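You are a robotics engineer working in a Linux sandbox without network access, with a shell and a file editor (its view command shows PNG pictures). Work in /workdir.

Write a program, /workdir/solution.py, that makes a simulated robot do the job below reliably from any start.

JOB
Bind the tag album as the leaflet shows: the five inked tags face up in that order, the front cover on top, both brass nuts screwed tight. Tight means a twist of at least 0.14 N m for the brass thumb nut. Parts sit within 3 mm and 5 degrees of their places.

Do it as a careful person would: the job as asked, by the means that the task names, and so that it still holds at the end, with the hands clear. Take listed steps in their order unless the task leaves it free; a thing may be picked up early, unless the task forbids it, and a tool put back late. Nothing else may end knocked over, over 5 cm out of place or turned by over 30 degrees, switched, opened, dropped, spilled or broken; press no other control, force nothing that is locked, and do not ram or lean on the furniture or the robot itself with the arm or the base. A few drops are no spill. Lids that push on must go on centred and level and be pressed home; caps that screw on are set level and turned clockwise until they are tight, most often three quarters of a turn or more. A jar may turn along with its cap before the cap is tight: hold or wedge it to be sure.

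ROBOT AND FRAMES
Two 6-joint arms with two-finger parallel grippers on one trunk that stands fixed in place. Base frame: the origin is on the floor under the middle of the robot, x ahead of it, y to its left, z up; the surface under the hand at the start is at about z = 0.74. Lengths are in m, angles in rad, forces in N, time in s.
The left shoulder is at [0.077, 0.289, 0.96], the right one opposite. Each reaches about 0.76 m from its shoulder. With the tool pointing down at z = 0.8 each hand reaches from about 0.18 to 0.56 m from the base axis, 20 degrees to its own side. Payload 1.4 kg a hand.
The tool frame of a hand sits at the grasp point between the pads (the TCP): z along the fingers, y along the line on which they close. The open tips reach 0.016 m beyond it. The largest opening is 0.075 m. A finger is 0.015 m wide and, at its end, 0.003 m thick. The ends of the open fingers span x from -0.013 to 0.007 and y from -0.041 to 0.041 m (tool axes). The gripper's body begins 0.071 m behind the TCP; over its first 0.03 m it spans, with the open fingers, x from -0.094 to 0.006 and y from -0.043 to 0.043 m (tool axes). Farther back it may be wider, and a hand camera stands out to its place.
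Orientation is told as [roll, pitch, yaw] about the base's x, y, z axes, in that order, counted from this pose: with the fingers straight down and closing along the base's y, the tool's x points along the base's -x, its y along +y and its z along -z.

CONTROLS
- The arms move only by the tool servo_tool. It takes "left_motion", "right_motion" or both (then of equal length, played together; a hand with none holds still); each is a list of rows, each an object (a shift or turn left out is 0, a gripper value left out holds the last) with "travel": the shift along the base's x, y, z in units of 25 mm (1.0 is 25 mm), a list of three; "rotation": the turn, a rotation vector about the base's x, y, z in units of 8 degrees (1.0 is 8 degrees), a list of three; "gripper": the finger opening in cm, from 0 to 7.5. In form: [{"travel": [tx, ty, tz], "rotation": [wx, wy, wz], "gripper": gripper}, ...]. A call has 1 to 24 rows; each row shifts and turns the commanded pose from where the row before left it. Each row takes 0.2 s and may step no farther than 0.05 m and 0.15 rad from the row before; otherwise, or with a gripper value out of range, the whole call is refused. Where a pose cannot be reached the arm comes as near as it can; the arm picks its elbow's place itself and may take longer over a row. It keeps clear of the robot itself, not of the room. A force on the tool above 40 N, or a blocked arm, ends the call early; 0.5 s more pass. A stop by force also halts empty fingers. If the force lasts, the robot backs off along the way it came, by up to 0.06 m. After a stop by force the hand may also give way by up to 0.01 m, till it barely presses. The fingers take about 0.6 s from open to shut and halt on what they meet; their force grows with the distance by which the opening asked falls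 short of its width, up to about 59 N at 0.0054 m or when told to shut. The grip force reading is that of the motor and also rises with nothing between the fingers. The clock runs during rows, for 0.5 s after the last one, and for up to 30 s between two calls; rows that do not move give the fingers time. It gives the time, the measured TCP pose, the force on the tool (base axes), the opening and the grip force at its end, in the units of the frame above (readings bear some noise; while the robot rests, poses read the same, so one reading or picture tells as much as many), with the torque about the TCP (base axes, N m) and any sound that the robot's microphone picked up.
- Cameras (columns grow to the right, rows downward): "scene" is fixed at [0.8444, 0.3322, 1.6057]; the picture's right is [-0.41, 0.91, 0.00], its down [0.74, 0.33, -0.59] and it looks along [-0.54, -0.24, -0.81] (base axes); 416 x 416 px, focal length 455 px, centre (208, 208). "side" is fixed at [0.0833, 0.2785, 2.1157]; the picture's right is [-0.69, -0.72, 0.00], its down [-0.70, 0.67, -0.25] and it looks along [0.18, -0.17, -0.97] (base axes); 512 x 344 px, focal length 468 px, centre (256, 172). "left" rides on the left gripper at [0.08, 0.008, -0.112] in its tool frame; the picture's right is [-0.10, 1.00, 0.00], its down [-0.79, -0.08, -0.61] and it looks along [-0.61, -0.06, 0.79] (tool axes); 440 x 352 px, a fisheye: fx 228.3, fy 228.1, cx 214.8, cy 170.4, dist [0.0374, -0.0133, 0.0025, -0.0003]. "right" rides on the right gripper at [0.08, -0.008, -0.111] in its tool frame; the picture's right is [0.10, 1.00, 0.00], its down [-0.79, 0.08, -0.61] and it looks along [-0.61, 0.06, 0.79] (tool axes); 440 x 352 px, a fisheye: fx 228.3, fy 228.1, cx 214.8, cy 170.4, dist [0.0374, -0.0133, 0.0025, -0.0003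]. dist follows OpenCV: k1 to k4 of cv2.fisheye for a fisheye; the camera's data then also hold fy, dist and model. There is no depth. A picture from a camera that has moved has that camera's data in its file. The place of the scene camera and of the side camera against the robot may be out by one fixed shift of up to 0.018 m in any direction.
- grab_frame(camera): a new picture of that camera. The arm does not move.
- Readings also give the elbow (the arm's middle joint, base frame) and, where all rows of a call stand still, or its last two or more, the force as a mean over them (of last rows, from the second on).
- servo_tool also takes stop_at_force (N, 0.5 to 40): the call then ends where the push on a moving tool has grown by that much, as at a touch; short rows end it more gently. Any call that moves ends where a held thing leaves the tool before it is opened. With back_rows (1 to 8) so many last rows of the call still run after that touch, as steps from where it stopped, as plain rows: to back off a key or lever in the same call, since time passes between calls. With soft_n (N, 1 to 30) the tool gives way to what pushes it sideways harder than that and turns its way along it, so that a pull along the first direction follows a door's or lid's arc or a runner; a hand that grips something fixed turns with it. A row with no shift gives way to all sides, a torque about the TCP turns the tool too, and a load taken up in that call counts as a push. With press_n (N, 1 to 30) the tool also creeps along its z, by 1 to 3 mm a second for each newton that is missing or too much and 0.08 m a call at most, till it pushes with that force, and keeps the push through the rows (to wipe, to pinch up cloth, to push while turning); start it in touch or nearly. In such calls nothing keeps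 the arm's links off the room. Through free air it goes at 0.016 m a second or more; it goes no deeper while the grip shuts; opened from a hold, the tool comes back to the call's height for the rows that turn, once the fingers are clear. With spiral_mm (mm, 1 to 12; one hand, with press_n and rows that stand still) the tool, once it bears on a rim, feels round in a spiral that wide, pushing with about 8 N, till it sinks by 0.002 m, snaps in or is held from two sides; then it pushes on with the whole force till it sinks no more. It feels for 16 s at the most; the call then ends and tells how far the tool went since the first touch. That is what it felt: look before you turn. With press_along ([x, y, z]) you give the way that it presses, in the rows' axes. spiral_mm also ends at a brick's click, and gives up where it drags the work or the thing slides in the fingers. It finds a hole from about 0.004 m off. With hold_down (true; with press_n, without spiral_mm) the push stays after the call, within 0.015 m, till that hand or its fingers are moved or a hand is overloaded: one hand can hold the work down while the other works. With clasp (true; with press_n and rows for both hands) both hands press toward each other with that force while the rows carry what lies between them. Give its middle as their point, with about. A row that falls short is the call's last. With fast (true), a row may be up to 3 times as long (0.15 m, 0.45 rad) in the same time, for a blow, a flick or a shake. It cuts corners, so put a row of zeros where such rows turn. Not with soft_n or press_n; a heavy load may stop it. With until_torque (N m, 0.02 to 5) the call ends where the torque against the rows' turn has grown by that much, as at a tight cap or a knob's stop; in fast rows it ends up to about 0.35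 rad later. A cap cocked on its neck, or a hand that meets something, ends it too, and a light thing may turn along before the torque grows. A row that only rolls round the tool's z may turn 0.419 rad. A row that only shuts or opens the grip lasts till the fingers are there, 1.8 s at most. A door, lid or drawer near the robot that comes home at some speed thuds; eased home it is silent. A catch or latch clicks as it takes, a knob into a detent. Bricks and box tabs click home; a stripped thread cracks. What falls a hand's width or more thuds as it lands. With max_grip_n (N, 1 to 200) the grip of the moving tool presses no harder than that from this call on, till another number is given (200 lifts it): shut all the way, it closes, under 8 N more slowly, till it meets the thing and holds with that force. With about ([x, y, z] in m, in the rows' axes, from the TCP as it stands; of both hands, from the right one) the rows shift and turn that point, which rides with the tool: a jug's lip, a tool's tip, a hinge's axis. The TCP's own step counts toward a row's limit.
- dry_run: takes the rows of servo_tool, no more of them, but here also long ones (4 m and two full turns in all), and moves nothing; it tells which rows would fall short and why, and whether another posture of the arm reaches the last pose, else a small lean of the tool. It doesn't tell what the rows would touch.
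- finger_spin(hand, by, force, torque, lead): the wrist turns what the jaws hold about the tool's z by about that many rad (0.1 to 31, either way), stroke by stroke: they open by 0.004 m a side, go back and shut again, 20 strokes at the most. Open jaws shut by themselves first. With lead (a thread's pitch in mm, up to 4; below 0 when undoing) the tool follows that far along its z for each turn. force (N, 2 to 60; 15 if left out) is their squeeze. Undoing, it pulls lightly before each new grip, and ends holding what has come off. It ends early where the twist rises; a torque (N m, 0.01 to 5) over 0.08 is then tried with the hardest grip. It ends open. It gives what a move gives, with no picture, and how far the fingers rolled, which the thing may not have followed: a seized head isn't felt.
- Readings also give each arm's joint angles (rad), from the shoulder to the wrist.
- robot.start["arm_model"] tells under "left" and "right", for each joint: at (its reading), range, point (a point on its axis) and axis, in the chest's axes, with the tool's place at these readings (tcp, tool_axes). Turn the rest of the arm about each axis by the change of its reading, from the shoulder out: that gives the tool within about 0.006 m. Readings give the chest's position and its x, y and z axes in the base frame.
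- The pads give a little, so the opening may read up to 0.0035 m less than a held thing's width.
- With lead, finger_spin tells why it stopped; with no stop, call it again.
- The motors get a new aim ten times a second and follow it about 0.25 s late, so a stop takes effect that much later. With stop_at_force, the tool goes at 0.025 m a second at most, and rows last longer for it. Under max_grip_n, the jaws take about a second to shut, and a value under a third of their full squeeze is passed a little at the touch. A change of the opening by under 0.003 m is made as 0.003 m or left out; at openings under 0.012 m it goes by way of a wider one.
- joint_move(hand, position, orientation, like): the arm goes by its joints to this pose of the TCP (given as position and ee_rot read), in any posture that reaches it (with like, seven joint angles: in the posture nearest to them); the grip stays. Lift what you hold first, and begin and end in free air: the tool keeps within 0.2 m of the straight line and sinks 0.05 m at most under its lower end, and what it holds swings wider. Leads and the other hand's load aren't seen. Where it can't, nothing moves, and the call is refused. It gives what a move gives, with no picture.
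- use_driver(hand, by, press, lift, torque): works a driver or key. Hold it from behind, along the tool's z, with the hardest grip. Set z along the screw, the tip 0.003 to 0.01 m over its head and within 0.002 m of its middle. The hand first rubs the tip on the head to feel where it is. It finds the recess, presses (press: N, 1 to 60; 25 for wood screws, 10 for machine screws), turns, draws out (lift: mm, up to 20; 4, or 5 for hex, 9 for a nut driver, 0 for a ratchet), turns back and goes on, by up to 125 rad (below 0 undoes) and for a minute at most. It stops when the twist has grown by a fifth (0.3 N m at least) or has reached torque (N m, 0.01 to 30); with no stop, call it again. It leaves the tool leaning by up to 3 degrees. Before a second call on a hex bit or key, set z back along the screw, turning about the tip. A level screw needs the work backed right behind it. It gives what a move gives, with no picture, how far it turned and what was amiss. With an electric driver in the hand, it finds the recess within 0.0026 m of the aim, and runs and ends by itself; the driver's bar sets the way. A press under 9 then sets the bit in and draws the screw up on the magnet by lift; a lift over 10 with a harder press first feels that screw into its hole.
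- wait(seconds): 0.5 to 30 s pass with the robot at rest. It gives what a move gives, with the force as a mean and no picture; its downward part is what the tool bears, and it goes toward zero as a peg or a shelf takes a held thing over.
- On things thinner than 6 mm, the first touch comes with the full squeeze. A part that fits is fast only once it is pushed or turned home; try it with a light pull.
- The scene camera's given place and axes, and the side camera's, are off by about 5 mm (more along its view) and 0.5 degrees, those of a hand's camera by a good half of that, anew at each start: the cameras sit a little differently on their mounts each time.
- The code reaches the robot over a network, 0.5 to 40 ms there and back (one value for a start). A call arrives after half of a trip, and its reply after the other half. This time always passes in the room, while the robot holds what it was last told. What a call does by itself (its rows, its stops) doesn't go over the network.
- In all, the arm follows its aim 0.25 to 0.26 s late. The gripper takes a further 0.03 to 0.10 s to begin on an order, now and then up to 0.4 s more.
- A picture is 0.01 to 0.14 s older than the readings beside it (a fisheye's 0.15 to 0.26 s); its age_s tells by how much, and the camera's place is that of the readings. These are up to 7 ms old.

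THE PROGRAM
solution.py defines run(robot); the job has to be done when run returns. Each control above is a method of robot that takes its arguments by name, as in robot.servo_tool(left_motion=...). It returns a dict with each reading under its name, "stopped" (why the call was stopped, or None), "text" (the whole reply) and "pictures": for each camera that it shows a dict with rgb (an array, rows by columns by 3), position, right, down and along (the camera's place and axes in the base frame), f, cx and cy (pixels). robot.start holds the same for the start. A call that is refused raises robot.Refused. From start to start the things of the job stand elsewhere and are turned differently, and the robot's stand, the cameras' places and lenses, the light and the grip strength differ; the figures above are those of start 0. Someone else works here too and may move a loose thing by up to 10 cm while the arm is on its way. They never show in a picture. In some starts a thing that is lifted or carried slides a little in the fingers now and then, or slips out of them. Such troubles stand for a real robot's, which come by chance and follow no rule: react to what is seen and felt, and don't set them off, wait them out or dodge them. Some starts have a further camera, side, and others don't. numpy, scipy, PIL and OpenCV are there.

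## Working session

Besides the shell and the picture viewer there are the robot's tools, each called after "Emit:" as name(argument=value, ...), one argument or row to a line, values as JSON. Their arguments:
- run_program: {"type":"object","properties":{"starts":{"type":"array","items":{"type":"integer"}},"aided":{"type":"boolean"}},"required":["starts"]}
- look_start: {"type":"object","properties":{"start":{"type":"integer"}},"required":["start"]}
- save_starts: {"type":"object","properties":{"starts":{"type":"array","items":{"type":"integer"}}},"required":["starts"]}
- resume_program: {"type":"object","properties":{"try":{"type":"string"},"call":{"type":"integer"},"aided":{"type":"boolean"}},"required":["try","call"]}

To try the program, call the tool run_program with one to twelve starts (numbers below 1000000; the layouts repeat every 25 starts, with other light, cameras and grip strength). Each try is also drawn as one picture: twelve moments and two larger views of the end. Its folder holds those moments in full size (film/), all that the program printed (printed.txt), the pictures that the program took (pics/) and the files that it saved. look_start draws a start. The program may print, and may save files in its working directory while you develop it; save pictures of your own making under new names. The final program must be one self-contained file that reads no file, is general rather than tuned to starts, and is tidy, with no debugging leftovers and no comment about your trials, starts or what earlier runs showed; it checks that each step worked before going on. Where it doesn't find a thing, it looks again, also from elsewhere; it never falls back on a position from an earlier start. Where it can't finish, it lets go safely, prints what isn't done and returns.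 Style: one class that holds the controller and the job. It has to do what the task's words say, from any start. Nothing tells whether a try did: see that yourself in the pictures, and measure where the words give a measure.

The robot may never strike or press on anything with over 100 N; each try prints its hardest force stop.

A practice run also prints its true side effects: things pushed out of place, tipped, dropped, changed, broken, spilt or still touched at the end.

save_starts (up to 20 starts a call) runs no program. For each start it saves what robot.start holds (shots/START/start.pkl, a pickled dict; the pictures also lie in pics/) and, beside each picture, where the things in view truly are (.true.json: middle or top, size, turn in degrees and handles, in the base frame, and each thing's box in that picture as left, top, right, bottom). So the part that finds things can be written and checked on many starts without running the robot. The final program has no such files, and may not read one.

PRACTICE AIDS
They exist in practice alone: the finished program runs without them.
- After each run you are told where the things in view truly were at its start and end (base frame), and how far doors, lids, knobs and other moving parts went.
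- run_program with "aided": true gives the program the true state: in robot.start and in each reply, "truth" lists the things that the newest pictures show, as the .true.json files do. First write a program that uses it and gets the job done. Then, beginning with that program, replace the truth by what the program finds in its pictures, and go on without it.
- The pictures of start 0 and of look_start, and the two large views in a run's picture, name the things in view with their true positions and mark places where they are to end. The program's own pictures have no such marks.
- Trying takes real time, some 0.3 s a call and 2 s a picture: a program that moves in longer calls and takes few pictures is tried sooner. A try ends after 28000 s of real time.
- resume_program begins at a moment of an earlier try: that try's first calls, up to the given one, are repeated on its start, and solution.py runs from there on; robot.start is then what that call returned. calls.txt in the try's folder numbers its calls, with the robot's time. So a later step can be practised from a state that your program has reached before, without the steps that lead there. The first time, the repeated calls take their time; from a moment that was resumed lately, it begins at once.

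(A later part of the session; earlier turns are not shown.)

```bash
cd /workdir && cat src/40_job.py
```

```text
    # ------------------------------------------------------------------ taking and placing

    def watch(self, name):
        """Looks, and makes sure that a part is still about where it was."""
        before = self.place(name)
        view = self.look(name)
        if name not in self.places or np.linalg.norm(gap(before, self.place(name)) * [1, 1, 1, 0, 0, 0.1]) > 0.03:
            raise RuntimeError(f"the {name} is not where it was")
        return view

    def approach(self, name, goal, heights, grip=None):
        """Goes over a pose, which may change with what is seen of a part, and comes down towards it in steps."""
        start, end = self.tool(), raised(goal(), heights[0])
        legs = int(np.linalg.norm(end[:3, 3] - start[:3, 3]) / 0.13)
        for share in np.arange(1, legs + 1) / (legs + 1):
            halt = shifted(start, gap(start, end) * share)
            if self.solve(halt) is not None:
                self.move(halt)
                self.watch(name)
        for height in heights:
            self.move(raised(goal(), height), grip=grip)
            self.watch(name)

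    def settle(self, name, goal, weights, tries):
        """Looks and corrects until the weighted miss from the goal is under one, or a little more in the end."""
        start = self.tool()
        for attempt in range(tries):
            self.watch(name)
            if np.linalg.norm(gap(start, goal())[:3]) > 0.03:
                break
            miss = np.linalg.norm(weights @ gap(self.tool(), goal()))
            self.say("settle", attempt, round(miss, 2), gap(self.tool(), goal()) * 1000)  #D
            if miss < 1 + 0.07 * attempt:
                return
            self.nudge(goal(), weights)
        raise RuntimeError(f"the hand does not come to rest at the {name}")

    def take(self, name, grip, opening, sizes, force, widths, lift, sink=0.0):
        """Takes a part with the tool at a pose in its frame, or after a light push down from there by sink.

        sizes say how exactly the tool has to stand, widths what the fingers should then read.
        """
        def goal():
            return self.place(name) @ grip

        self.approach(name, goal, (0.06, 0.02), opening)
        self.move(goal(), 0.03)
        self.settle(name, goal, tolerances(flat(0, 0, 0, yaw_of(goal())), *sizes), 12)
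        if sink:
            self.swing(-sink, 0.01, press=0.3)
        width = self.set_grip(0.0, force)
        self.say("grip", name, width, self.read("gripper_force"))  #D
        if not widths[0] < width < widths[1]:
            raise RuntimeError(f"the fingers missed the {name}")
        self.origin = SimpleNamespace(angles=self.arm.angles, opening=opening)
        self.put(name, self.in_tool(name), [0.002, 0.002, 0, 0, 0, 0] + 0.2 * SHAPES[name].slide * (name not in NUTS), ARM)
        self.look()
        self.rise(lift)
        met = self.look().edges[name]
        if len(met) >= 5 and met.mean() < 0.4:
            raise RuntimeError(f"the {name} did not come up with the fingers")

    def release(self, opening):
        name = self.held()
        self.lay(name, self.place(name), 0.003)
        self.set_grip(opening)

    def put_back(self):
        """Returns what the hand holds to where it was taken."""
        name = self.held()
        for height in (0.04, 0.001):
            self.move(raised(self.tool(self.origin.angles), height), 0.06)
        self.release(self.origin.opening)
        self.forget(name)
        self.rise(0.05)

    # ------------------------------------------------------------------ onto the posts

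    def posts_for(self, name):
        return POSTS if name in LEAVES else POSTS[[NUTS.index(name)]]

    def holes(self, name):
        """The lower ends of a part's holes, in its own frame."""
        return np.c_[POSTS, [-SHAPES[name].thickness] * 2] if name in LEAVES else np.array([[0, 0, -NUT_HEIGHT]])

    def heights(self, name):
        """How far the held part's holes are above the posts' tops."""
        holes = apply(inv(self.place(BACK)) @ self.place(name), self.holes(name))
        return holes[:, 2] - self.misjudged - (POST_HEIGHT - CHAMFER)

    def feel(self, name):
        """Looks after a move in touch, in which the held part and the album may both have shifted."""
        self.doubt(name, 0.12 * SHAPES[name].slide, keep=True)
        self.doubt(BACK, [0.001, 0.001, 0, 0, 0, 0.015], keep=True)
        self.look(trusting=True)

    def aim(self, name, seat):
        """Brings the held part to where a short swing down takes it to the seat, a pose on the album's back."""
        def goal():
            return self.place(BACK) @ seat @ inv(self.places[name])

        shoulder = self.jacobian()[:, 1] / self.jacobian()[2, 1]
        rows = [*np.eye(6)[3:] / [[0.04], [0.04], [0.2]]]
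        for hole in apply(self.place(BACK) @ seat, self.holes(name)):
            motion = np.c_[np.eye(3), np.cross(np.eye(3), hole - goal()[:3, 3]).T]
            slope = motion @ shoulder
            rows += [*(motion[:2] - np.outer(slope[:2] / slope[2], motion[2])) / 0.0008, motion[2] / 0.003]
        self.move(shifted(goal(), shoulder * 0.006), 0.03)
        self.settle(BACK, lambda: shifted(goal(), shoulder * 0.006), np.array(rows), 20)

    def lower(self, name, entry, depth, pushes):
        """Lowers the held part, with up to so many ever harder pushes where it sticks.

        It swings down until its holes are past the posts' tops by entry, and then goes straight on to depth.
        """
        in_hand, stalls = apply(self.places[name], self.holes(name)), 0
        for attempt in range(12):
            before = self.heights(name)
            slide = np.linalg.norm(apply(self.places[name], self.holes(name)) - in_hand, axis=1).max()
            self.say("lower", attempt, (np.c_[apply(inv(self.place(BACK)) @ self.place(name), self.holes(name))[:, :2] - self.posts_for(name), before] * 1000).ravel(), round(slide * 1000, 1), stalls, self.read("wrist_force"))  #D
            entered = before.max() < -entry
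            if entered and before.min() < 0.002 - depth or stalls > pushes or slide > 0.004 and not entered:
                return
            if entered:
                self.move(raised(self.tool(), -min(before.min() + depth, 0.01)), 0.015, press=0.2 + 1.5 * stalls)
            else:
                self.swing(-before.max() - 0.005, 0.01, press=0.2 + 1.5 * stalls)
            self.feel(name)
            stalls = stalls + 1 if self.heights(name).max() > before.max() - 0.0015 else 0

    def leaf_goes_on(self, name):
        depth = min(POST_HEIGHT - self.stack_height() - 0.006, 0.016)
        self.lower(name, 0.0035, depth, 3)
        if self.heights(name).max() < -min(depth - 0.003, 0.008):
            return True
        self.misjudged += np.clip(self.heights(name).mean() - CHAMFER / 2, -0.004, 0.004)
        return False

    def album_follows(self, name):
        """Pulls lightly on the held nut; the album's end comes up with a nut that is on its post."""
        low, before = self.arm.angles, self.heights(name)[0]
        for _ in range(4):
            missing = 0.009 - gap(self.tool(low), self.tool())[2]
            if missing > 0.0012:
                self.swing(missing, 0.01)
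        level = self.memory()
        self.doubt(BACK, [0.002, 0.002, 0.004, 0.06, 0.06, 0.03], keep=True)
        self.look(trusting=True)
        gain = self.heights(name)[0] - before
        self.say("pull", round(before * 1000, 1), round(gain * 1000, 1))  #D
        self.recall(level)
        return gain < 0.003

    def nut_goes_on(self, name):
        self.lower(name, 0.0016, 0.003, 2)
        height = self.heights(name)[0]
        if self.album_follows(name):
            self.swing(-0.0105, 0.01, press=1.0)
            return True
        self.misjudged += np.clip(height - CHAMFER, 0, 0.0015)
        return False

    def slip_on(self, name, seat, goes_on):
        """Puts the held part over the posts; seat is its pose on the album's back as its holes meet their tops.

        Pictures tell least about distances along the line of sight.  A miss shows how high the posts' tops seem to
        be, so the next aim is moved along that line, and later a little to one side or another as well.
        """
        self.misjudged = -0.001 * (name in LEAVES)
        self.doubt(BACK, [0.002, 0.002, 0, 0, 0, 0.02], keep=True)
        self.approach(BACK, lambda: self.place(BACK) @ seat @ inv(self.places[name]), (0.04, 0.016))
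        for dx, dy in ((0, 0), (0, 0), (-0.0012, 0), (0.0012, 0), (0, 0.0012), (0, -0.0012)):
            ray = self.place(BACK)[:3, :3].T @ gap(self.tool() @ self.arm.mount, self.place(name))[:3]
            self.aim(name, pose(self.misjudged * ray / ray[2]) @ seat @ flat(dx, dy))
            if goes_on(name):
                return
            self.rise(0.012 - min(self.heights(name).min(), 0))
        self.rise(0.03)
        self.put_back()
        raise RuntimeError(f"the {name} does not go onto the posts")

    # ------------------------------------------------------------------ the album's place

    def work_spot(self):
        """A pose between the boards' near ends where both hands reach the album and one can turn its nuts."""
        for name in BOARDS.values():
            self.hand_for(name)
        left, right = (apply(self.whereabouts(name), np.c_[SHAPES[name].outline, np.zeros(4)]) for name in BOARDS.values())
        x = np.clip(min(left[:, 0].min(), right[:, 0].min()) + 0.005, 0.38, 0.42)
        low, high = right[:, 1].max() + 0.08, left[:, 1].min() - 0.08

        def strain(y):
            near, far = sorted(self.distance(hand, POSTS[1] + [x, y]) for hand in SIDES)
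            return max(near, far - 0.075, 0.455) + 0.1 * abs(y + 0.03)

        return flat(x, min(np.linspace(low, high, 15), key=strain), SHAPES[BACK].level)

    def album_ready(self):
        miss = gap(self.whereabouts(BACK), self.work_spot())
        return np.linalg.norm(miss[:2] + [0.01, 0]) < 0.04 and (abs(miss[5]) < 0.3 or COVER in self.stack)

    def arrange(self):
        """Brings the album to the work spot if it is not there."""
        for _ in range(4):
            hand = self.hand_for(BACK)
            if self.album_ready():
                return
            self.use(hand)
            self.locate(BACK)
            self.shift_album(self.work_spot())
        raise RuntimeError("the album does not get to the work spot")

    def shift_album(self, spot):
        """Carries the album by a post to a spot, and turns it as far towards the spot's yaw as the wrist allows."""
        here = self.place(BACK)
        height = max(self.stack_height() + 0.0085, POST_HEIGHT - 0.009)
        for share, lean, roll, post in product((1, 0.7, 0.4, 0), (0.15, 0.3, 0.45, 0.6),
                                               sorted(np.linspace(-1.8, 1.8, 13), key=abs), POSTS):
            point = apply(here, [*post, height])
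            grip = inv(here) @ grip_pose(point, self.heading(point) + roll, lean)
            there = flat(*spot[:3, 3], yaw_of(here) + share * wrap(yaw_of(spot) - yaw_of(here)))
            if self.reaches(here @ grip, there @ grip):
                break
        else:
            raise RuntimeError("the album is out of reach")
        self.say("shift", share, lean, roll, post)  #D
        lift = 0.006 if self.stack else 0.035
        self.take(BACK, grip, 0.04, (0.002, 0.004, 0.002, 0.04, 0.06, 0.2), 200, (0.001, 0.021), lift)
        self.move(raised(there, lift) @ inv(self.places[BACK]), 0.08)
        self.look()
        for _ in range(2):
            self.move(there @ inv(self.places[BACK]), 0.03)
            self.look()
        there = flat(*self.place(BACK)[:2, 3], SHAPES[BACK].level, yaw_of(self.place(BACK)))
        self.release(0.04)
        self.lay(BACK, there, 0.003)
        self.doubt(ARM, ARM_DOUBT / 5, keep=True)
        self.look(BACK)
        self.rise(0.05)
        self.look(BACK)

    # ------------------------------------------------------------------ leaves and nuts

    def fetch(self, name, take):
        """Gets a part into the nearer hand, with the album ready and found by that hand."""
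        if not self.held():
            self.arrange()
            self.use(self.hand_for(name))
            apart = np.linalg.norm(gap(self.whereabouts(name), self.whereabouts(BACK))[:2])
            if BACK not in self.places and (apart > 0.08 or name in NUTS):
                self.locate(BACK)
            self.locate(name)
            self.restart_command()
            take(name)
        if BACK not in self.places:
            self.locate(BACK)

    def take_leaf(self, name):
        """Takes a leaf by its long edges: deep from its slats, else with the fingertips down on what it lies on."""
        shape, place = SHAPES[name], self.place(name)
        if name in self.handled:
            depth, sink, sizes = -0.003, shape.thickness + 0.0035, (0.004, 0.0015, 0.0012, 0.012, 0.05, 0.03)
        else:
            depth, sink, sizes = shape.thickness + 0.005, 0.0, (0.005, 0.002, 0.0015, 0.025, 0.04, 0.04)
        self.handled.add(name)
        on_album = raised(self.whereabouts(BACK), POST_HEIGHT)
        for shift, lean in product((0, -0.015, 0.015, -0.03, 0.03, 0.038), LEANS):
            grip = grip_pose(np.array([shift, 0, -depth]), 0, lean, TIP)
            if self.reaches(place @ grip, on_album @ grip):
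                self.say("leaf grip", shift, lean, round(depth, 4))  #D
                return self.take(name, grip, shape.width + (0.011 if sink else 0.016), sizes, LEAF_GRIP,
                                 (shape.width - 0.004, shape.width + 0.003), 0.04, sink)
        raise RuntimeError(f"the {name} is out of reach")

    def poke(self, name, across, start, end):
        """Takes the shut fingertips down to one point and on to another, counted from so far across a loose leaf."""
        def stance(point):
            frame = flat(*apply(self.place(name), [0, across, 0]), yaw_of(self.place(name)))
            return frame @ grip_pose(np.array(point), 0, lean, TIP)

        for lean in LEANS:
            if self.reaches(stance(start), stance(end)):
                break
        self.say("poke", name, across, lean)  #D
        self.approach(name, lambda: stance(start), (0.06, 0.025), 0.0)
        self.settle(name, lambda: raised(stance(start), 0.014),
                    tolerances(np.eye(4), 0.003, 0.0015, 0.003, 0.2, 0.2, 0.2), 12)
        for goal in (stance(start), stance(end)):
            self.move(goal, 0.02)
        self.rise(0.06)
        self.forget(name)

    def covers_album(self, name):
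        """Whether a leaf that lies on the album hides what was on top, as it does when it is on the posts."""
        view, place = self.look(), self.place(name)
        chart = self.chart(view, place[2, 3], SHAPES[[BACK, *self.stack][-1]].colour)
        cells = apply(inv(place), np.dstack([GRID, np.full(GRID.shape[:2], place[2, 3])]))
        beyond = (np.abs(cells[..., :2]) - SHAPES[name].outline.max(0)).max(2)
        self.say("covers", [int(((chart > 0) & (beyond > m) & (beyond < 0.035)).sum()) for m in (0.004, 0.006, 0.007, 0.008)])  #D
        return ((chart > 0) & (beyond > 0.006) & (beyond < 0.035)).sum() < 90

    def fell_home(self, name):
        """Sees to a leaf that is loose again until it can be taken; tells whether it is on the posts instead.

        One that leans is shoved off its prop; one that may stick on the posts is pressed down between its holes.
        """
        for attempt in range(6):
            self.use(self.hand_for(name))
            self.locate(name)
            place, album = self.place(name), self.whereabouts(BACK)
            slope, side = place[2, 1], np.sign(place[2, 1])
            near = album is not None and np.linalg.norm(gap(album, place)[:2]) < 0.055
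            self.say("fell", name, near, place[2, :2] * 100, place[:3, 3] * 1000)  #D
            home = near and abs(slope) < 0.17 and self.covers_album(name)
            if home and not attempt or near and slope > 0.17 and attempt % 3 == 2:
                self.poke(name, POSTS[0, 1], (0, 0, 0), (0, 0, -0.007))
            elif abs(slope) < 0.26:
                return home
            else:
                self.poke(name, side * SHAPES[name].width / 2, (0, 0.012 * side, -0.009), (0, -0.018 * side, -0.011))
        raise RuntimeError(f"the {name} does not lie level")

    def lies_flat(self, name):
        """Looks whether the leaf last put on lies flat and square on the album."""
        self.doubt(name, [0.0015, 0.0015, 0.004, 0.08, 0.04, 0.03])
        self.look()
        self.get_clear()
        view = self.look()
        if name not in self.places or view.edges[name].mean() < 0.55:
            return False
        miss = gap(flat(0, 0, self.stack_height()), self.places[name])
        self.say("seated", name, round(view.edges[name].mean(), 2), miss * 1000)  #D
        return (np.abs(miss) < [0.003, 0.003, 0.004, 0.09, 0.06, 0.07]).all()

    def add_leaf(self, name):
        if self.held() or name not in self.handled or not self.fell_home(name):
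            self.fetch(name, self.take_leaf)
            self.slip_on(name, flat(0, 0, POST_HEIGHT - CHAMFER + SHAPES[name].thickness), self.leaf_goes_on)
            self.release(0.07)
        self.lay(BACK, flat(*self.place(name)[:2, 3], SHAPES[BACK].level, yaw_of(self.place(name))), 0.002)
        self.stack.append(name)
        try:
            self.load_album()
            if not self.lies_flat(name):
                raise RuntimeError(f"the {name} does not lie flat on the album")
        except RuntimeError:
            self.stack.pop()
            self.forget(BACK)
            raise
        self.handled.remove(name)
        self.load_album()

    def take_nut(self, name):
        """Takes a nut so that the hand can also hold it over its post."""
        place = self.place(name)
        post = apply(self.place(BACK), [*POSTS[NUTS.index(name)], POST_HEIGHT + NUT_HEIGHT])
        self.lay(name, flat(*place[:3, 3], self.heading(place[:3, 3])), 0.003)
        for lean in (0.25, 0.35, 0.45, 0.55, 0.62, 0.15):
            grip = grip_pose(np.array([0, 0, -0.0035]), 0, lean)
            if self.reaches(self.place(name) @ grip, flat(*post, self.heading(post)) @ grip):
                self.say("nut grip", lean)  #D
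                return self.take(name, grip, 0.038, (0.0015, 0.003, 0.0015, 0.03, 0.05, 0.2), 25, (0.0175, 0.021), 0.04)
        raise RuntimeError(f"the {name} is out of reach")

    def add_nut(self, name):
        self.fetch(name, self.take_nut)
        top = [*POSTS[NUTS.index(name)], POST_HEIGHT - CHAMFER + NUT_HEIGHT]
        yaw = self.heading(apply(self.place(BACK), top)) - yaw_of(self.place(BACK))
        self.slip_on(name, flat(*top, yaw), self.nut_goes_on)
        self.release(0.045)
        self.turned[name] = 0.0
        self.load_album()
        self.say("nut seen", self.look().edges[name].mean(), self.places[name][:3, 3] * 1000)  #D

    def at_nut(self, name, roll):
        """Tool pose with the pads round a nut on its post and the fingertips just clear of the cover."""
        point = apply(self.place(BACK), [*self.places[name][:2, 3], self.stack_height() + 0.0095])
        return grip_pose(point, self.heading(point) + roll, STROKE_LEAN)

    def grip_nut(self, name):
        def goal():
            return self.at_nut(name, STROKE)

        if np.linalg.norm(apply(self.tool(), PAD) - apply(goal(), PAD)) > 0.012:
            self.get_clear()
            self.approach(BACK, goal, (0.05, 0.025), 0.045)
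            self.move(goal(), 0.03)
        else:
            self.move(goal())
        self.settle(BACK, goal, tolerances(flat(0, 0, 0, yaw_of(goal())), 0.0015, 0.002, 0.0015, 0.035, 0.05, 0.1), 12)
        width = self.set_grip(0.0)
        self.say("grip", name, width, self.read("gripper_force"))  #D
        if width < 0.0175 and self.turned[name] < 2 * np.pi:
            del self.turned[name]
            raise RuntimeError(f"the {name} is not on its post")
        if not 0.0175 < width < 0.021:
            raise RuntimeError(f"the fingers missed the {name}")

    def stroke(self, name):
        """Turns the gripped nut clockwise, bearing down so that the album stays; True once it is tight."""
        twists, first = self.twists[name], len(self.twists[name])
        centre, start, album = apply(self.at_nut(name, 0), PAD), self.turned[name], yaw_of(self.place(BACK))
        seat = 2 * np.pi * (POST_HEIGHT - NUT_SOCKET - self.stack_height()) / PITCH
        x, y = POSTS[NUTS.index(name)]
        roll, along = STROKE, 0.0
        while roll > 0.1 - STROKE and along < 0.25:
            extra = np.array(twists[-3:]) - np.median(twists) if len(twists) > 3 else np.zeros(1)
            rising, near = extra.mean() > 0.045 or extra[-1] > 0.09, self.turned[name] > seat - 4
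            roll -= min(0.2 if rising else 0.5 if near else 1.6, roll + STROKE)
            self.move(grip_pose(centre, self.heading(centre) + roll, STROKE_LEAN), press=self.press)
            lever = self.tool()[:3, 3] - apply(self.tool(), PAD)
            twists.append(self.read("moment")[2] + np.cross(lever, self.read("wrist_force"))[2])
            self.turned[name] = start + STROKE - roll - along
            if self.read("width") < 0.0172:
                raise RuntimeError(f"the {name} slipped in the fingers")
            self.doubt(BACK, [0.002, 0.002, 0, 0, 0, 0], keep=True)
            self.spread[SLOTS[BACK], SLOTS[BACK]] += 0.1 ** 2 * np.outer(*[[y, -x, 0, 0, 0, 1]] * 2)
            self.look(BACK)
            if BACK not in self.places:
                raise RuntimeError(f"the album turned with the {name}")
            along = wrap(album - yaw_of(self.place(BACK)))
            self.turned[name] = start + STROKE - roll - along
            self.say("turn", round(self.turned[name], 2), round(twists[-1], 3), round(np.median(twists), 3), "along", round(along, 2), self.read("wrist_force"), self.read("width"))  #D
            if near and len(twists) >= first + 3 and np.mean(twists[-3:]) > np.median(twists) + 0.13:
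                return True
        if along >= 0.25:
            self.press = min(self.press + 2, 20)
        return False

    def screw(self, name):
        """Gives a nut one stroke, having first put it on its post if it is not there."""
        if name not in self.turned:
            self.add_nut(name)
        self.arrange()
        post = apply(self.whereabouts(BACK), [*POSTS[NUTS.index(name)], 0])
        if self.distance(self.arm.hand, post) > 0.475:
            self.use(self.nearest(post))
        if BACK not in self.places:
            self.locate(BACK)
        self.grip_nut(name)
        self.felt[name] += self.stroke(name)
        self.follow(np.array([self.arm.angles]))
        self.set_grip(0.045)
        self.doubt(BACK, [0.002, 0.002, 0, 0, 0, 0.04], keep=True)
        self.load_album()
        self.watch(BACK)

    # ------------------------------------------------------------------ the whole job

    def back_off(self, keep_hold):
        """Gets the hand into free air after a mishap."""
        name = self.held()
        if name and self.read("width") < (0.0008 if name == BACK else 0.7 * SHAPES[name].width):
            self.forget(name)
        if not self.held():
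            self.set_grip(min(0.075, max(0.045, self.read("width") + 0.02)))
        self.get_clear()
        self.restart_command()
        if self.held() == BACK or self.held() and not keep_hold:
            self.put_back()
        if not self.held():
            self.forget_all()
            self.arm.offset = self.arm.usual_offset

    def persist(self, step, *arguments):
        """Does a step, and after a mishap takes it up again from what is then seen; tells whether it got done."""
        for attempt in range(10):
            try:
                if attempt:
                    self.back_off(keep_hold=attempt % 3)
                step(*arguments)
                self.arm.usual_offset = self.arm.offset
                return True
            except (RuntimeError, self.robot.Refused) as mishap:
                print(f"Mishap: {mishap}.")
                self.say("MISHAP", mishap)  #D
        return False

    def steps(self):
        yield self.use, "left"
        yield from ((self.survey, hand) for hand in ("right", "left"))
        yield from ((self.add_leaf, name) for name in LEAVES)
        yield from ((self.screw, name) for name, _ in product(NUTS, range(30)) if self.felt[name] < 2)

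    def run(self):
        if not all(self.persist(*step) for step in self.steps()):
            self.persist(self.back_off, False)
        self.persist(self.park)
        undone = [name for name in LEAVES if name not in self.stack] + [name for name in NUTS if self.felt[name] < 2]
        print("Not done: " + ", ".join(undone) + "." if undone else "The album is bound and both nuts are tight.")
```

```bash
cd /workdir && cat src/20_see.py src/30_find.py
```

```text
    # ------------------------------------------------------------------ what is where

    def place(self, name):
        if name == ARM:
            return self.tool()
        if name not in self.places:
            raise RuntimeError(f"the {name} is lost from sight")
        return self.place(self.carriers[name]) @ self.places[name] if name in self.carriers else self.places[name]

    def chain(self, name):
        return [name] + (self.chain(self.carriers[name]) if name in self.carriers else [])

    def held(self):
        return next((name for name, carrier in self.carriers.items() if carrier == ARM), None)

    def stack_height(self):
        return sum(SHAPES[name].thickness for name in self.stack)

    def doubt(self, name, sigmas, keep=False):
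        """Sets how unsure a pose is along and about its own axes; with keep, adds to that."""
        slot = SLOTS[name]
        if not keep:
            self.spread[slot, :] = self.spread[:, slot] = 0
        self.spread[slot, slot] += np.diag(np.square(sigmas))

    def put(self, name, place, sigmas, carrier=None):
        """Notes a part's place, in the world or on a carrier."""
        self.places[name] = place
        self.carriers.pop(name, None)
        if carrier:
            self.carriers[name] = carrier
        self.doubt(name, sigmas)

    @staticmethod
    def looseness(name, sigma):
        """Doubts for a part that lies at a place known to about sigma; a leaf may lie on or against anything."""
        height, tilt = (0.006, 0.04) if name in LEAVES else (0.0005, 0) if name in NUTS else (0, 0)
        return [sigma, sigma, height, tilt, tilt, 0 if name in NUTS else min(sigma / 0.06, 0.1)]

    def lay(self, name, place, sigma):
        """Notes a part as lying about level."""
        self.put(name, flat(*place[:3, 3], yaw_of(place)), self.looseness(name, sigma))

    def load_album(self):
        """Notes what is on the album's posts: the top leaf and the nuts."""
        for name in [name for name, carrier in self.carriers.items() if carrier == BACK]:
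            self.forget(name)
        for name in self.stack[-1:]:
            self.put(name, flat(0, 0, self.stack_height()), [0.0006, 0.0006, 0.0003, 0.004, 0.002, 0.012], BACK)
        for name, angle in self.turned.items():
            foot = max(POST_HEIGHT - NUT_SOCKET - PITCH * angle / (2 * np.pi), self.stack_height())
            self.put(name, flat(*POSTS[NUTS.index(name)], foot + NUT_HEIGHT), [0.0004, 0.0004, 0.001, 0, 0, 0], BACK)

    def forget(self, name):
        """Stops tracking a part and what it carries."""
        for other in [other for other, carrier in self.carriers.items() if carrier == name]:
            self.forget(other)
        if name in self.places:
            self.hints[name] = self.place(name)
            self.put(name, None, np.zeros(6))
            del self.places[name]

    def forget_all(self):
        for name in list(self.places):
            self.forget(name)
        self.doubt(ARM, ARM_DOUBT)

    def whereabouts(self, name):
        return self.place(name) if name in self.places else self.hints.get(name)

    def floor(self, point):
        """Height of what lies under a point: the album, a board or the table."""
        for name in (BACK, *BOARDS.values()):
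            place = self.whereabouts(name)
            if place is not None and (np.abs(apply(inv(place), point)[:2]) < SHAPES[name].outline.max(0)).all():
                return SHAPES[name].level + (self.stack_height() if name == BACK else 0)
        return TABLE

    def memory(self):
        return dict(self.places), dict(self.carriers), self.spread.copy(), self.arm.offset

    def recall(self, memory):
        places, carriers, spread, self.arm.offset = memory
        self.places, self.carriers, self.spread = dict(places), dict(carriers), spread.copy()

    # ------------------------------------------------------------------ pictures

    @staticmethod
    def camera_pose(picture):
        axes = np.transpose([picture["right"], picture["down"], picture["along"]])
        return pose(picture["position"], turn(rotvec(axes)))

    def make_view(self, picture):
        view = SimpleNamespace(image=picture["rgb"].astype(np.float32), dist=picture["dist"],
                               focal=np.array([picture["f"], picture["fy"]]),
                               centre=np.array([picture["cx"], picture["cy"]]), opening=self.read("width"), edges={})
        finger = np.array([[0.007, 0, 0.016], [0.007, 0.003, 0.016], [0.002, 0, 0.016], [0.007, 0, -0.07],
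                           [0.007, 0.026, -0.052], [0.007, 0.027, -0.068], [-0.07, 0, -0.07], [-0.07, 0.02, -0.07]])
        fingers = [(finger + [0, view.opening / 2, 0]) * [1, side, 1] for side in (-1, 1)]
        body = list(product((0.007, -0.09), (-0.056, 0.056), (-0.063, -0.2)))
        view.gripper = [self.shadow(view, corners) for corners in fingers + [body]]
        if len(self.arm.woods) < 8:
            pixels, seen = self.cells(view, TABLE)
            rgb = self.sample(view.image, pixels)[seen & (GRID[..., 0] > 0.35)] + 1
            wood = (np.abs(np.log(rgb[:, ::2] / rgb[:, 1:2] * WOOD[1] / WOOD[::2])) < 0.2).all(1)
            if wood.sum() > 3000:
                self.arm.woods.append(np.median(rgb[wood], axis=0))
        view.image *= 128 / np.median(self.arm.woods or [WOOD], axis=0)
        return view

    def cells(self, view, level):
        """Pixels of the grid's cells at a level, and which of them are in sight."""
        points = apply(inv(self.tool()), np.dstack([GRID, np.full(GRID.shape[:2], level)]))
        pixels = self.pixels(view, points)
        seen = (np.linalg.norm(points, axis=2) < 0.42) & (self.clearance(view, pixels, []) > 2)
        seen[seen] = self.clearance(view, pixels[seen], self.shadows_over(view, level + 0.02)) > 1
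        return pixels, seen

    def pixels(self, view, points):
        """Pixels of points given in the tool frame."""
        p = apply(inv(self.arm.mount), points)
        radius = np.maximum(np.hypot(p[..., 0], p[..., 1]), 1e-12)
        angle = np.minimum(np.arctan2(radius, p[..., 2]), 1.6)
        bent = angle * np.polyval([*view.dist[::-1], 1.0], angle ** 2)
        return p[..., :2] * (bent / radius)[..., None] * view.focal + view.centre

    @staticmethod
    def sample(image, pixels):
        at = pixels.reshape(-1, pixels.shape[-2], 2).astype(np.float32)
        return cv2.remap(image, at, None, cv2.INTER_LINEAR).reshape(*pixels.shape[:-1], *image.shape[2:])

    def in_tool(self, name):
        return inv(self.tool()) @ self.place(name)

    def shadow(self, view, corners):
        """Outline in the picture of the convex body with these corners (tool frame)."""
        points = np.asarray(corners)
        blends = np.linspace(0, 0.5, 3)[:, None, None, None]
        pixels = self.pixels(view, points[:, None] * blends + points[None] * (1 - blends)).reshape(-1, 2)
        return cv2.convexHull(pixels.astype(np.float32))[:, 0]

    def part_shadow(self, view, name):
        shape = SHAPES[name]
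        depth = NUT_HEIGHT if name in NUTS else shape.thickness
        corners = [(x, y, z) for x, y in shape.outline[::max(1, len(shape.outline) // 12)] for z in (0, -depth)]
        return self.shadow(view, apply(self.in_tool(name), corners))

    def shadows_over(self, view, level):
        """Outlines of everything that can hide what lies at this level."""
        above = [name for name in self.places if name not in BOARDS.values()
                 and self.place(name)[2, 3] > level + 0.0005 and self.in_tool(name)[2, 3] > -0.05]
        return view.gripper + [self.part_shadow(view, name) for name in above]

    @staticmethod
    def clearance(view, pixels, shadows):
        """How many pixels each one lies from the picture's rim and from the given outlines."""
        half = np.array(view.image.shape[1::-1]) / 2
        clear = np.minimum((half - np.abs(pixels - half)).min(-1), 245 - np.linalg.norm(pixels - half, axis=-1))
        for outline in shadows:
            sides = np.roll(outline, -1, 0) - outline
            normals = sides[:, ::-1] * [1, -1] / np.maximum(np.linalg.norm(sides, axis=1), 1e-6)[:, None]
            clear = np.minimum(clear, (pixels @ normals.T - (outline * normals).sum(1)).max(-1))
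        return clear

    def calibrate(self, views):
        """Corrects the camera's place on the hand so that the fingertips appear where they are."""
        image = np.sort([view.image.mean(2) for view in views], axis=0)[len(views) // 2]
        image = cv2.resize(image, None, fx=4, fy=4, interpolation=cv2.INTER_CUBIC)
        tips = np.array([[0.007, side * (views[0].opening / 2 + 0.0016), 0.0148] for side in (-1, 1)])
        seen = []
        for x, y in ((self.pixels(views[0], tips) + 0.5) * 4).astype(int):
            patch = image[y - 90:y + 90, x - 90:x + 90]
            dark = patch < (np.percentile(patch, 3) + np.median(patch[:90])) / 2
            labels = cv2.connectedComponents(dark.astype(np.uint8))[1]
            rows, columns = np.nonzero(labels == np.bincount(labels[-1], dark[-1]).argmax())
            end = rows < rows.min() + 6
            seen.append(np.array([columns[end].mean() + 0.5 + x - 90, rows.min() + y - 90]) / 4 - 0.5)
        found = least_squares(lambda shift: (self.pixels(views[0], tips + shift) - seen).ravel(), np.zeros(3))
        self.say("calibrate", found.x * 1000, np.abs(found.fun).max().round(2))  #D
        if np.abs(found.fun).max() > 1.5 or np.linalg.norm(found.x) > 0.016:
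            return False
        self.arm.mount[:3, 3] -= found.x
        return True

    # ------------------------------------------------------------------ tracking by edges

    def marks(self, view, name, steps):
        """The visible marks of a part's outline and how their pixels follow the unknown poses.

        fall is how sharply the part's colour falls off at these steps along each mark's normal.
        """
        shape, frame = SHAPES[name], self.in_tool(name)
        eye = apply(inv(frame), self.arm.mount[:3, 3])
        xy, out, size, side, drop = np.hsplit(shape.marks, [2, 4, 5, 6])
        facing = ((eye[:2] - xy) * out).sum(1) > 0
        local = np.c_[xy, -drop[:, 0] * facing]
        along = np.c_[-out[:, 1], out[:, 0], np.zeros(len(xy))] * size
        strip = self.pixels(view, apply(frame, local[:, None] + along[:, None] * np.linspace(-0.42, 0.42, 7)[:, None]))
        points, pixel = apply(frame, local), strip[:, 3]
        run = strip[:, -1] - strip[:, 0]
        length = np.maximum(np.linalg.norm(run, axis=1), 1e-9)
        normal = run[:, ::-1] * [-1, 1] / length[:, None]
        moved = self.pixels(view, points[:, None] + 1e-5 * np.eye(3)) - pixel[:, None]
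        slope = (moved * normal[:, None]).sum(2) / 1e-5
        jacobian = np.zeros((len(xy), len(self.spread)))
        for link in self.chain(name):
            if link != ARM:
                frame = self.in_tool(link)
                own = slope @ frame[:3, :3]
                jacobian[:, SLOTS[link]] = np.c_[own, np.cross(apply(inv(frame), points), own)]
        if ARM not in self.chain(name):
            joints = np.kron(np.eye(2), self.tool()[:3, :3].T) @ self.jacobian()
            jacobian[:, SLOTS[ARM]] = -np.c_[slope, np.cross(points, slope)] @ joints
        lines = strip[:, :, None] + normal[:, None, None] * steps[:, None]
        profile = self.sample(view.image, lines).mean(1) @ shape.mixes.T
        fall = (-2 * gaussian_filter1d(profile, 1.6, axis=1, order=1, mode="nearest")).max(2)
        shadows = self.shadows_over(view, self.place(name)[2, 3])
        clear = self.clearance(view, lines[:, ::6].reshape(-1, 2), shadows).reshape(len(xy), 2, -1).min(1)
        keep = (clear[:, len(steps) // 2] > 3) & (length > 0.8) & (np.linalg.norm(points, axis=1) < 0.4)
        if name == COVER and name in self.carriers:  # its lower edges do not stand out against the album
            keep &= ~facing | (drop[:, 0] < 0)
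        if name in NUTS and name == self.held():  # its foot shows beyond the near half of its rim
            keep &= ~facing
        side = side[keep, 0].astype(int)
        marks = dict(fall=fall[keep], free=clear[keep] > 0.5, jacobian=jacobian[keep], side=side,
                     owner=np.full(len(side), name), variance=0.2 ** 2 + 0.12 ** 2 * np.bincount(side)[side])
        marks["strip"] = strip[keep]  #D
        return marks

    def consensus(self, marks, steps):
        """Offsets of the marks under the likely pose that lays the most of them on strong edges."""
        fall = np.maximum(marks.fall, 0) * marks.free
        response = np.where(marks.free, fall / np.maximum(fall.max(1, keepdims=True), 8), 0.25)
        sizes, modes = np.linalg.eigh(marks.jacobian @ self.spread @ marks.jacobian.T)
        modes = (modes * np.sqrt(np.abs(sizes)))[:, -6:]
        guesses = np.zeros((1, modes.shape[1]))
        for scatter, blur in ((1.3, 11), (0.4, 7), (0.15, 3), (0.05, 1)):
            children = self.dice.normal(self.dice.choice(guesses, 2000), scatter)
            guesses = np.vstack([guesses, children])
            columns = np.clip(np.rint(2 * (guesses @ modes.T - steps[0])).astype(int), 0, len(steps) - 1)
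            scores = maximum_filter1d(response, blur)[np.arange(len(modes)), columns].sum(1)
            guesses = guesses[np.argsort(0.2 * np.square(guesses).sum(1) - scores)[:40]]
        return modes @ guesses[0]

    @staticmethod
    def nearby_edges(marks, steps, expected):
        """Offset of the best edge near where each mark is expected, and how far it can be trusted."""
        fall = marks.fall[:, 1:-1] * marks.free[:, 1:-1]
        peak = (fall >= marks.fall[:, :-2]) & (fall >= marks.fall[:, 2:])
        distance = np.abs(steps[1:-1] - expected[:, None])
        merit = np.where(peak & (distance <= 2.3), fall * (1 - 0.08 * distance ** 2), 0)
        rows, best = np.arange(len(fall)), merit.argmax(1) + 1
        before, strength, after = (marks.fall[rows, best + i] for i in (-1, 0, 1))
        offset = steps[best] + 0.25 * (after - before) / np.maximum(2 * strength - before - after, 1e-3)
        rival = np.maximum((fall * (distance <= 5)).max(1), 1)
        trust = np.clip((strength - 1.5) / 4, 0, 1) * np.clip(4 * strength / rival - 1, 0, 1) * (merit.max(1) > 0)
        return np.where(trust > 0, offset, expected), trust

    def correct(self, step):
        self.arm.offset = self.arm.offset + step[SLOTS[ARM]]
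        for name, place in self.places.items():
            self.places[name] = place @ pose(step[SLOTS[name]][:3], turn(step[SLOTS[name]][3:]))

    def fit(self, view, name):
        """Updates the arm's error and the places from the edges of a part and of what it carries.

        Returns for each of them whether its visible marks met an edge.
        """
        members = [other for other in self.places if name in self.chain(other)]
        prior, total, posterior = self.spread, np.zeros(len(self.spread)), self.spread
        for reach in (24, 7, 7, 7):
            steps = np.arange(-reach, reach + 0.1, 0.5)
            found = [self.marks(view, other, steps) for other in members]
            marks = SimpleNamespace(**{key: np.concatenate([one[key] for one in found]) for key in found[0]})
            if not len(marks.side):
                return {other: np.zeros(0, bool) for other in members}
            expected = self.consensus(marks, steps) if reach > 7 else np.zeros(len(marks.side))
            offset, trust = self.nearby_edges(marks, steps, expected)
            for tolerance in (1.8, 1.1, 0.7, 0.55):
                weighted = marks.jacobian.T * trust / marks.variance / (1 + ((offset - expected) / tolerance) ** 2) ** 2
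                posterior = np.linalg.solve(np.eye(len(prior)) + prior @ weighted @ marks.jacobian, prior)
                step = posterior @ weighted @ (offset + marks.jacobian @ total) - total
                expected = marks.jacobian @ step
            total += step
            self.correct(step)
        self.spread = (posterior + posterior.T) / 2
        met = (trust > 0.3) & (np.abs(offset - expected) < 0.9)
        view.strips = {**getattr(view, "strips", {}), **{other: marks.strip[marks.owner == other] for other in members}}  #D
        view.sides = marks.side[met]
        return {other: met[marks.owner == other] for other in members}

    def track(self, view, name, trusting):
        """Fits a tracked part to a picture, a second time more freely if it fits badly; drops it if it is not there."""
        def count(edges):
            return sum(met.sum() for met in edges.values())

        before = self.memory()
        edges = self.fit(view, name)
        if not trusting and any(len(met) >= 6 and met.mean() < 0.65 for met in edges.values()):
            after, strips = self.memory(), view.strips  #D
            after = self.memory()
            self.recall(before)
            if name == self.held():
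                self.doubt(name, 0.8 * SHAPES[name].slide, keep=True)
            else:
                self.doubt(name, self.looseness(name, 0.005), keep=True)
                self.doubt(ARM, ARM_DOUBT / 3, keep=True)
            if name == BACK:
                self.load_album()
            freer = self.fit(view, name)
            self.say("refit", name, count(edges), count(freer), sum(map(len, freer.values())))  #D
            if count(freer) > 1.1 * count(edges) + 2:
                edges = freer
            else:
                self.recall(after)
                view.strips = strips  #D
        view.edges.update(edges)
        seen = sum(map(len, edges.values()))
        if seen >= 8 and count(edges) < 0.45 * seen and not trusting:
            self.say("lost", name, count(edges), seen)  #D
            self.recall(before)
            if name != self.held():
                self.forget(name)

    def look(self, *wanted, trusting=False):
        """Takes a picture, updates what is tracked and searches it for the wanted parts that are not.

        With trusting, nothing is dropped for want of edges.
        """
        view = self.make_view(self.robot.grab_frame(camera=self.arm.hand)["pictures"][self.arm.hand])
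        self.examine(view, wanted, trusting)
        return view

    def examine(self, view, wanted=(), trusting=False):
        for name in dict.fromkeys([self.held(), *BOARDS.values(), *self.places]):
            if name in self.places and self.carriers.get(name) != BACK:
                self.track(view, name, trusting)
        for name in wanted:
            if name not in self.places:
                self.find(view, name)

    # ------------------------------------------------------------------ finding by colour and shape

    def chart(self, view, level, colour):
        """How much each cell of a level looks like a colour: 1 for yes, -1 for no, 0 where it is hidden."""
        pixels, seen = self.cells(view, level)
        logs = np.log(self.sample(cv2.GaussianBlur(view.image, (0, 0), 0.9), pixels)[seen] / 128 + 0.04)
        features = logs[:, [0, 2, 1]] - logs[:, 1:2] * [1, 1, 0]
        means, spreads = np.array(list(COLOURS.values()), np.float32).transpose(1, 0, 2)
        odds = (1 + np.square((features[:, None] - means) / spreads).sum(2) / 6) ** -4.5 / spreads.prod(1)
        kin = [name == colour or {name, colour} == {"brass", "yellow"} for name in COLOURS]
        chart = np.zeros(GRID.shape[:2], np.float32)
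        chart[seen] = 2 * odds[:, kin].sum(1) / odds.sum(1) - 1
        return chart

    @staticmethod
    def stencil(outline, yaw):
        """A filter that answers to a band of colour inside an outline and none outside it."""
        half = int(np.linalg.norm(outline, axis=1).max() / CELL) + 6
        corners = outline @ turn((0, 0, yaw))[:2, :2].T / CELL + half
        body = cv2.fillConvexPoly(np.zeros((2 * half + 1,) * 2, np.uint8), np.round(corners * 16).astype(np.int32), 1, 8, 4)
        inner = body * (cv2.distanceTransform(body, cv2.DIST_L2, 3) <= 6)
        outer = (1 - body) * (cv2.distanceTransform(1 - body, cv2.DIST_L2, 3) <= 4)
        return (inner / inner.sum() - outer / outer.sum()).astype(np.float32) / 2

    def candidates(self, view, name, level):
        """The likeliest level poses of a part, up to half a turn."""
        shape = SHAPES[name]
        chart = self.chart(view, level, shape.colour)
        if (chart > 0).sum() < 0.25 * cv2.contourArea((shape.outline / CELL).astype(np.float32)):
            return
        yaws = np.radians([0] if name in NUTS else range(-45, 45, 5) if name in BOARDS.values() else range(-90, 90, 6))
        scores = np.array([cv2.filter2D(chart, -1, self.stencil(shape.outline, yaw), borderType=cv2.BORDER_CONSTANT)
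                           for yaw in yaws])
        best = scores.max(0)
        for _ in range(4):
            cell = np.unravel_index(best.argmax(), best.shape)
            view.score = best[cell]  #D
            if best[cell] < shape.likeness * (0.6 if name in self.handled else 1):
                return
            yield flat(*GRID[cell], level, yaws[scores[:, cell[0], cell[1]].argmax()])
            best[np.linalg.norm(GRID - GRID[cell], axis=2) < shape.width] = 0

    def bears_signs(self, view, name):
        """Tells the two brown plates apart, and which way round they lie: by the cover's emblem and the back's posts."""
        if name == COVER:
            self.say("signs", (view.sides >= 4).sum())  #D
            return (view.sides >= 4).sum() >= 11
        feet = np.array([(*post, z) for post in POSTS for z in (0.003, 0.006, 0.009)])
        pixels = self.pixels(view, apply(self.in_tool(BACK), [feet, feet * [-1, -1, 1], feet * [1, 0, 0]]))
        rgb = self.sample(view.image, pixels) + 8
        posts, opposite, plain = np.log(rgb[..., 1] / rgb[..., 2]).mean(1)
        self.say("signs", posts - plain, opposite - plain)  #D
        return posts > max(opposite, plain) + 0.15

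    def suits(self, name, place):
        """Whether a part could lie there: a board on its own side, a loose nut on firm ground and not the other one."""
        if name in BOARDS.values():
            return (place[1, 3] > 0) == (name == BOARDS["left"])
        if name in NUTS:
            others = [self.place(other)[:2, 3] for other in NUTS if other in self.places]
            return (abs(self.floor(place[:3, 3]) + NUT_HEIGHT - place[2, 3]) < 0.001
                    and all(np.linalg.norm(other - place[:2, 3]) > 0.016 for other in others))
        return True

    def try_place(self, view, name, top, place):
        """Fits a part from a guess of its place; returns its edges if the part on top of it looks right."""
        self.put(name, place, self.looseness(name, 0.003 + self.stack_height() / 8 * (name == BACK)))
        if name == BACK:
            self.load_album()
        edges = self.fit(view, name)
        met = edges[top]
        self.say("try", name, round(float(view.score), 2), len(met), round(np.mean(met), 2) if len(met) else 0, round(self.place(name)[2, 1], 2))  #D
        if len(met) > 0.35 * len(SHAPES[top].marks) and met.mean() > SHAPES[top].support:
            if top not in (BACK, COVER) or self.bears_signs(view, top):
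                return edges
        return None

    def find(self, view, name):
        """Searches a picture for a part, and tracks it if its outline fits.  The album is known by its top leaf."""
        top = self.stack[-1] if name == BACK and self.stack else name
        height = self.stack_height() if name == BACK else 0
        levels = [SHAPES[name].level + height]
        if name in NUTS and self.stack:
            levels += [TABLE + NUT_HEIGHT, SHAPES[BACK].level + self.stack_height() + NUT_HEIGHT]
        flips = (0, np.pi) if top in (BACK, COVER) else (0,)
        tilts = (0, 0.2, -0.2, 0.4, -0.4, 0.6, -0.6) if name in self.handled else (0,)
        last_yaw, memory = yaw_of(self.hints.get(name, np.eye(4))), self.memory()
        for place in (place for level in levels for place in self.candidates(view, top, level)):
            yaw, fits = last_yaw + wrap(2 * (yaw_of(place) - last_yaw)) / 2, []
            for flip, tilt in product(flips, tilts) if self.suits(top, place) else ():
                guess = flat(*place[:2, 3], place[2, 3] - height, yaw + flip) @ pose(axes=turn((tilt, 0, 0)))
                edges = self.try_place(view, name, top, guess)
                if edges:
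                    fits.append((edges[top].mean() - 0.1 * abs(tilt), edges, self.memory()))
                self.recall(memory)
            if fits:
                _, edges, memory = max(fits, key=lambda fit: fit[0])
                self.recall(memory)
                return view.edges.update(edges)

    def sight(self, x, y, distance):
        """Moves the camera to where it sees a spot on the table past the fingers, or past the side of what they hold."""
        self.get_clear()
        point = np.array([x, y, TABLE])
        line = turn((-0.5 * SIDES[self.arm.hand] * (self.held() in LEAVES), -0.35, 0))[:, 2]
        for lean in np.arange(0.1, 0.65, 0.1):
            goal = grip_pose(point, self.heading(point), lean, self.arm.mount[:3, 3] + distance * line)
            if self.solve(goal) is not None:
                self.move(goal, grip=None if self.held() else 0.075)
                return True
        return False

    def survey(self, hand):
        """Looks over a hand's side of the table for the loose parts, and learns how its camera sits."""
        self.use(hand)
        loose = [name for name in (BACK, *LEAVES, *NUTS) if name not in (*self.stack, *self.turned)
                 and (name not in self.hints or self.nearest(self.hints[name][:3, 3]) == hand)]
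        views = []
        for shift in (0, -0.06):
            views += [self.look(BOARDS[hand], *loose) for x, y in SURVEY if self.sight(x + shift, y * SIDES[hand], 0.3)]
            if BOARDS[hand] in self.places and self.calibrate(views):
                break
        self.forget_all()

    def hand_for(self, name):
        """The hand nearer to a part; one that is missing is first searched for on both sides."""
        for hand in sorted(SIDES, key=lambda hand: hand != self.arm.hand):
            if self.whereabouts(name) is None:
                self.survey(hand)
        if self.whereabouts(name) is None:
            raise RuntimeError(f"the {name} is nowhere to be seen")
        return self.nearest(self.whereabouts(name)[:3, 3])

    def locate(self, name):
        """Finds a part anew: first where it was last seen, then round about."""
        self.forget(name)
        x, y = self.hints[name][:2, 3]
        for dx, dy in ((0, 0), (0.05, 0), (-0.08, 0), (0, 0.1), (0, -0.1), (0.11, 0)):
            if self.sight(x + dx, y + dy, 0.28 if dx or dy else 0.24):
                self.look(BOARDS[self.arm.hand], name)
                if name in self.places:
                    return
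        if not self.held():
            del self.hints[name]
        raise RuntimeError(f"the {name} is no longer where it was")
```

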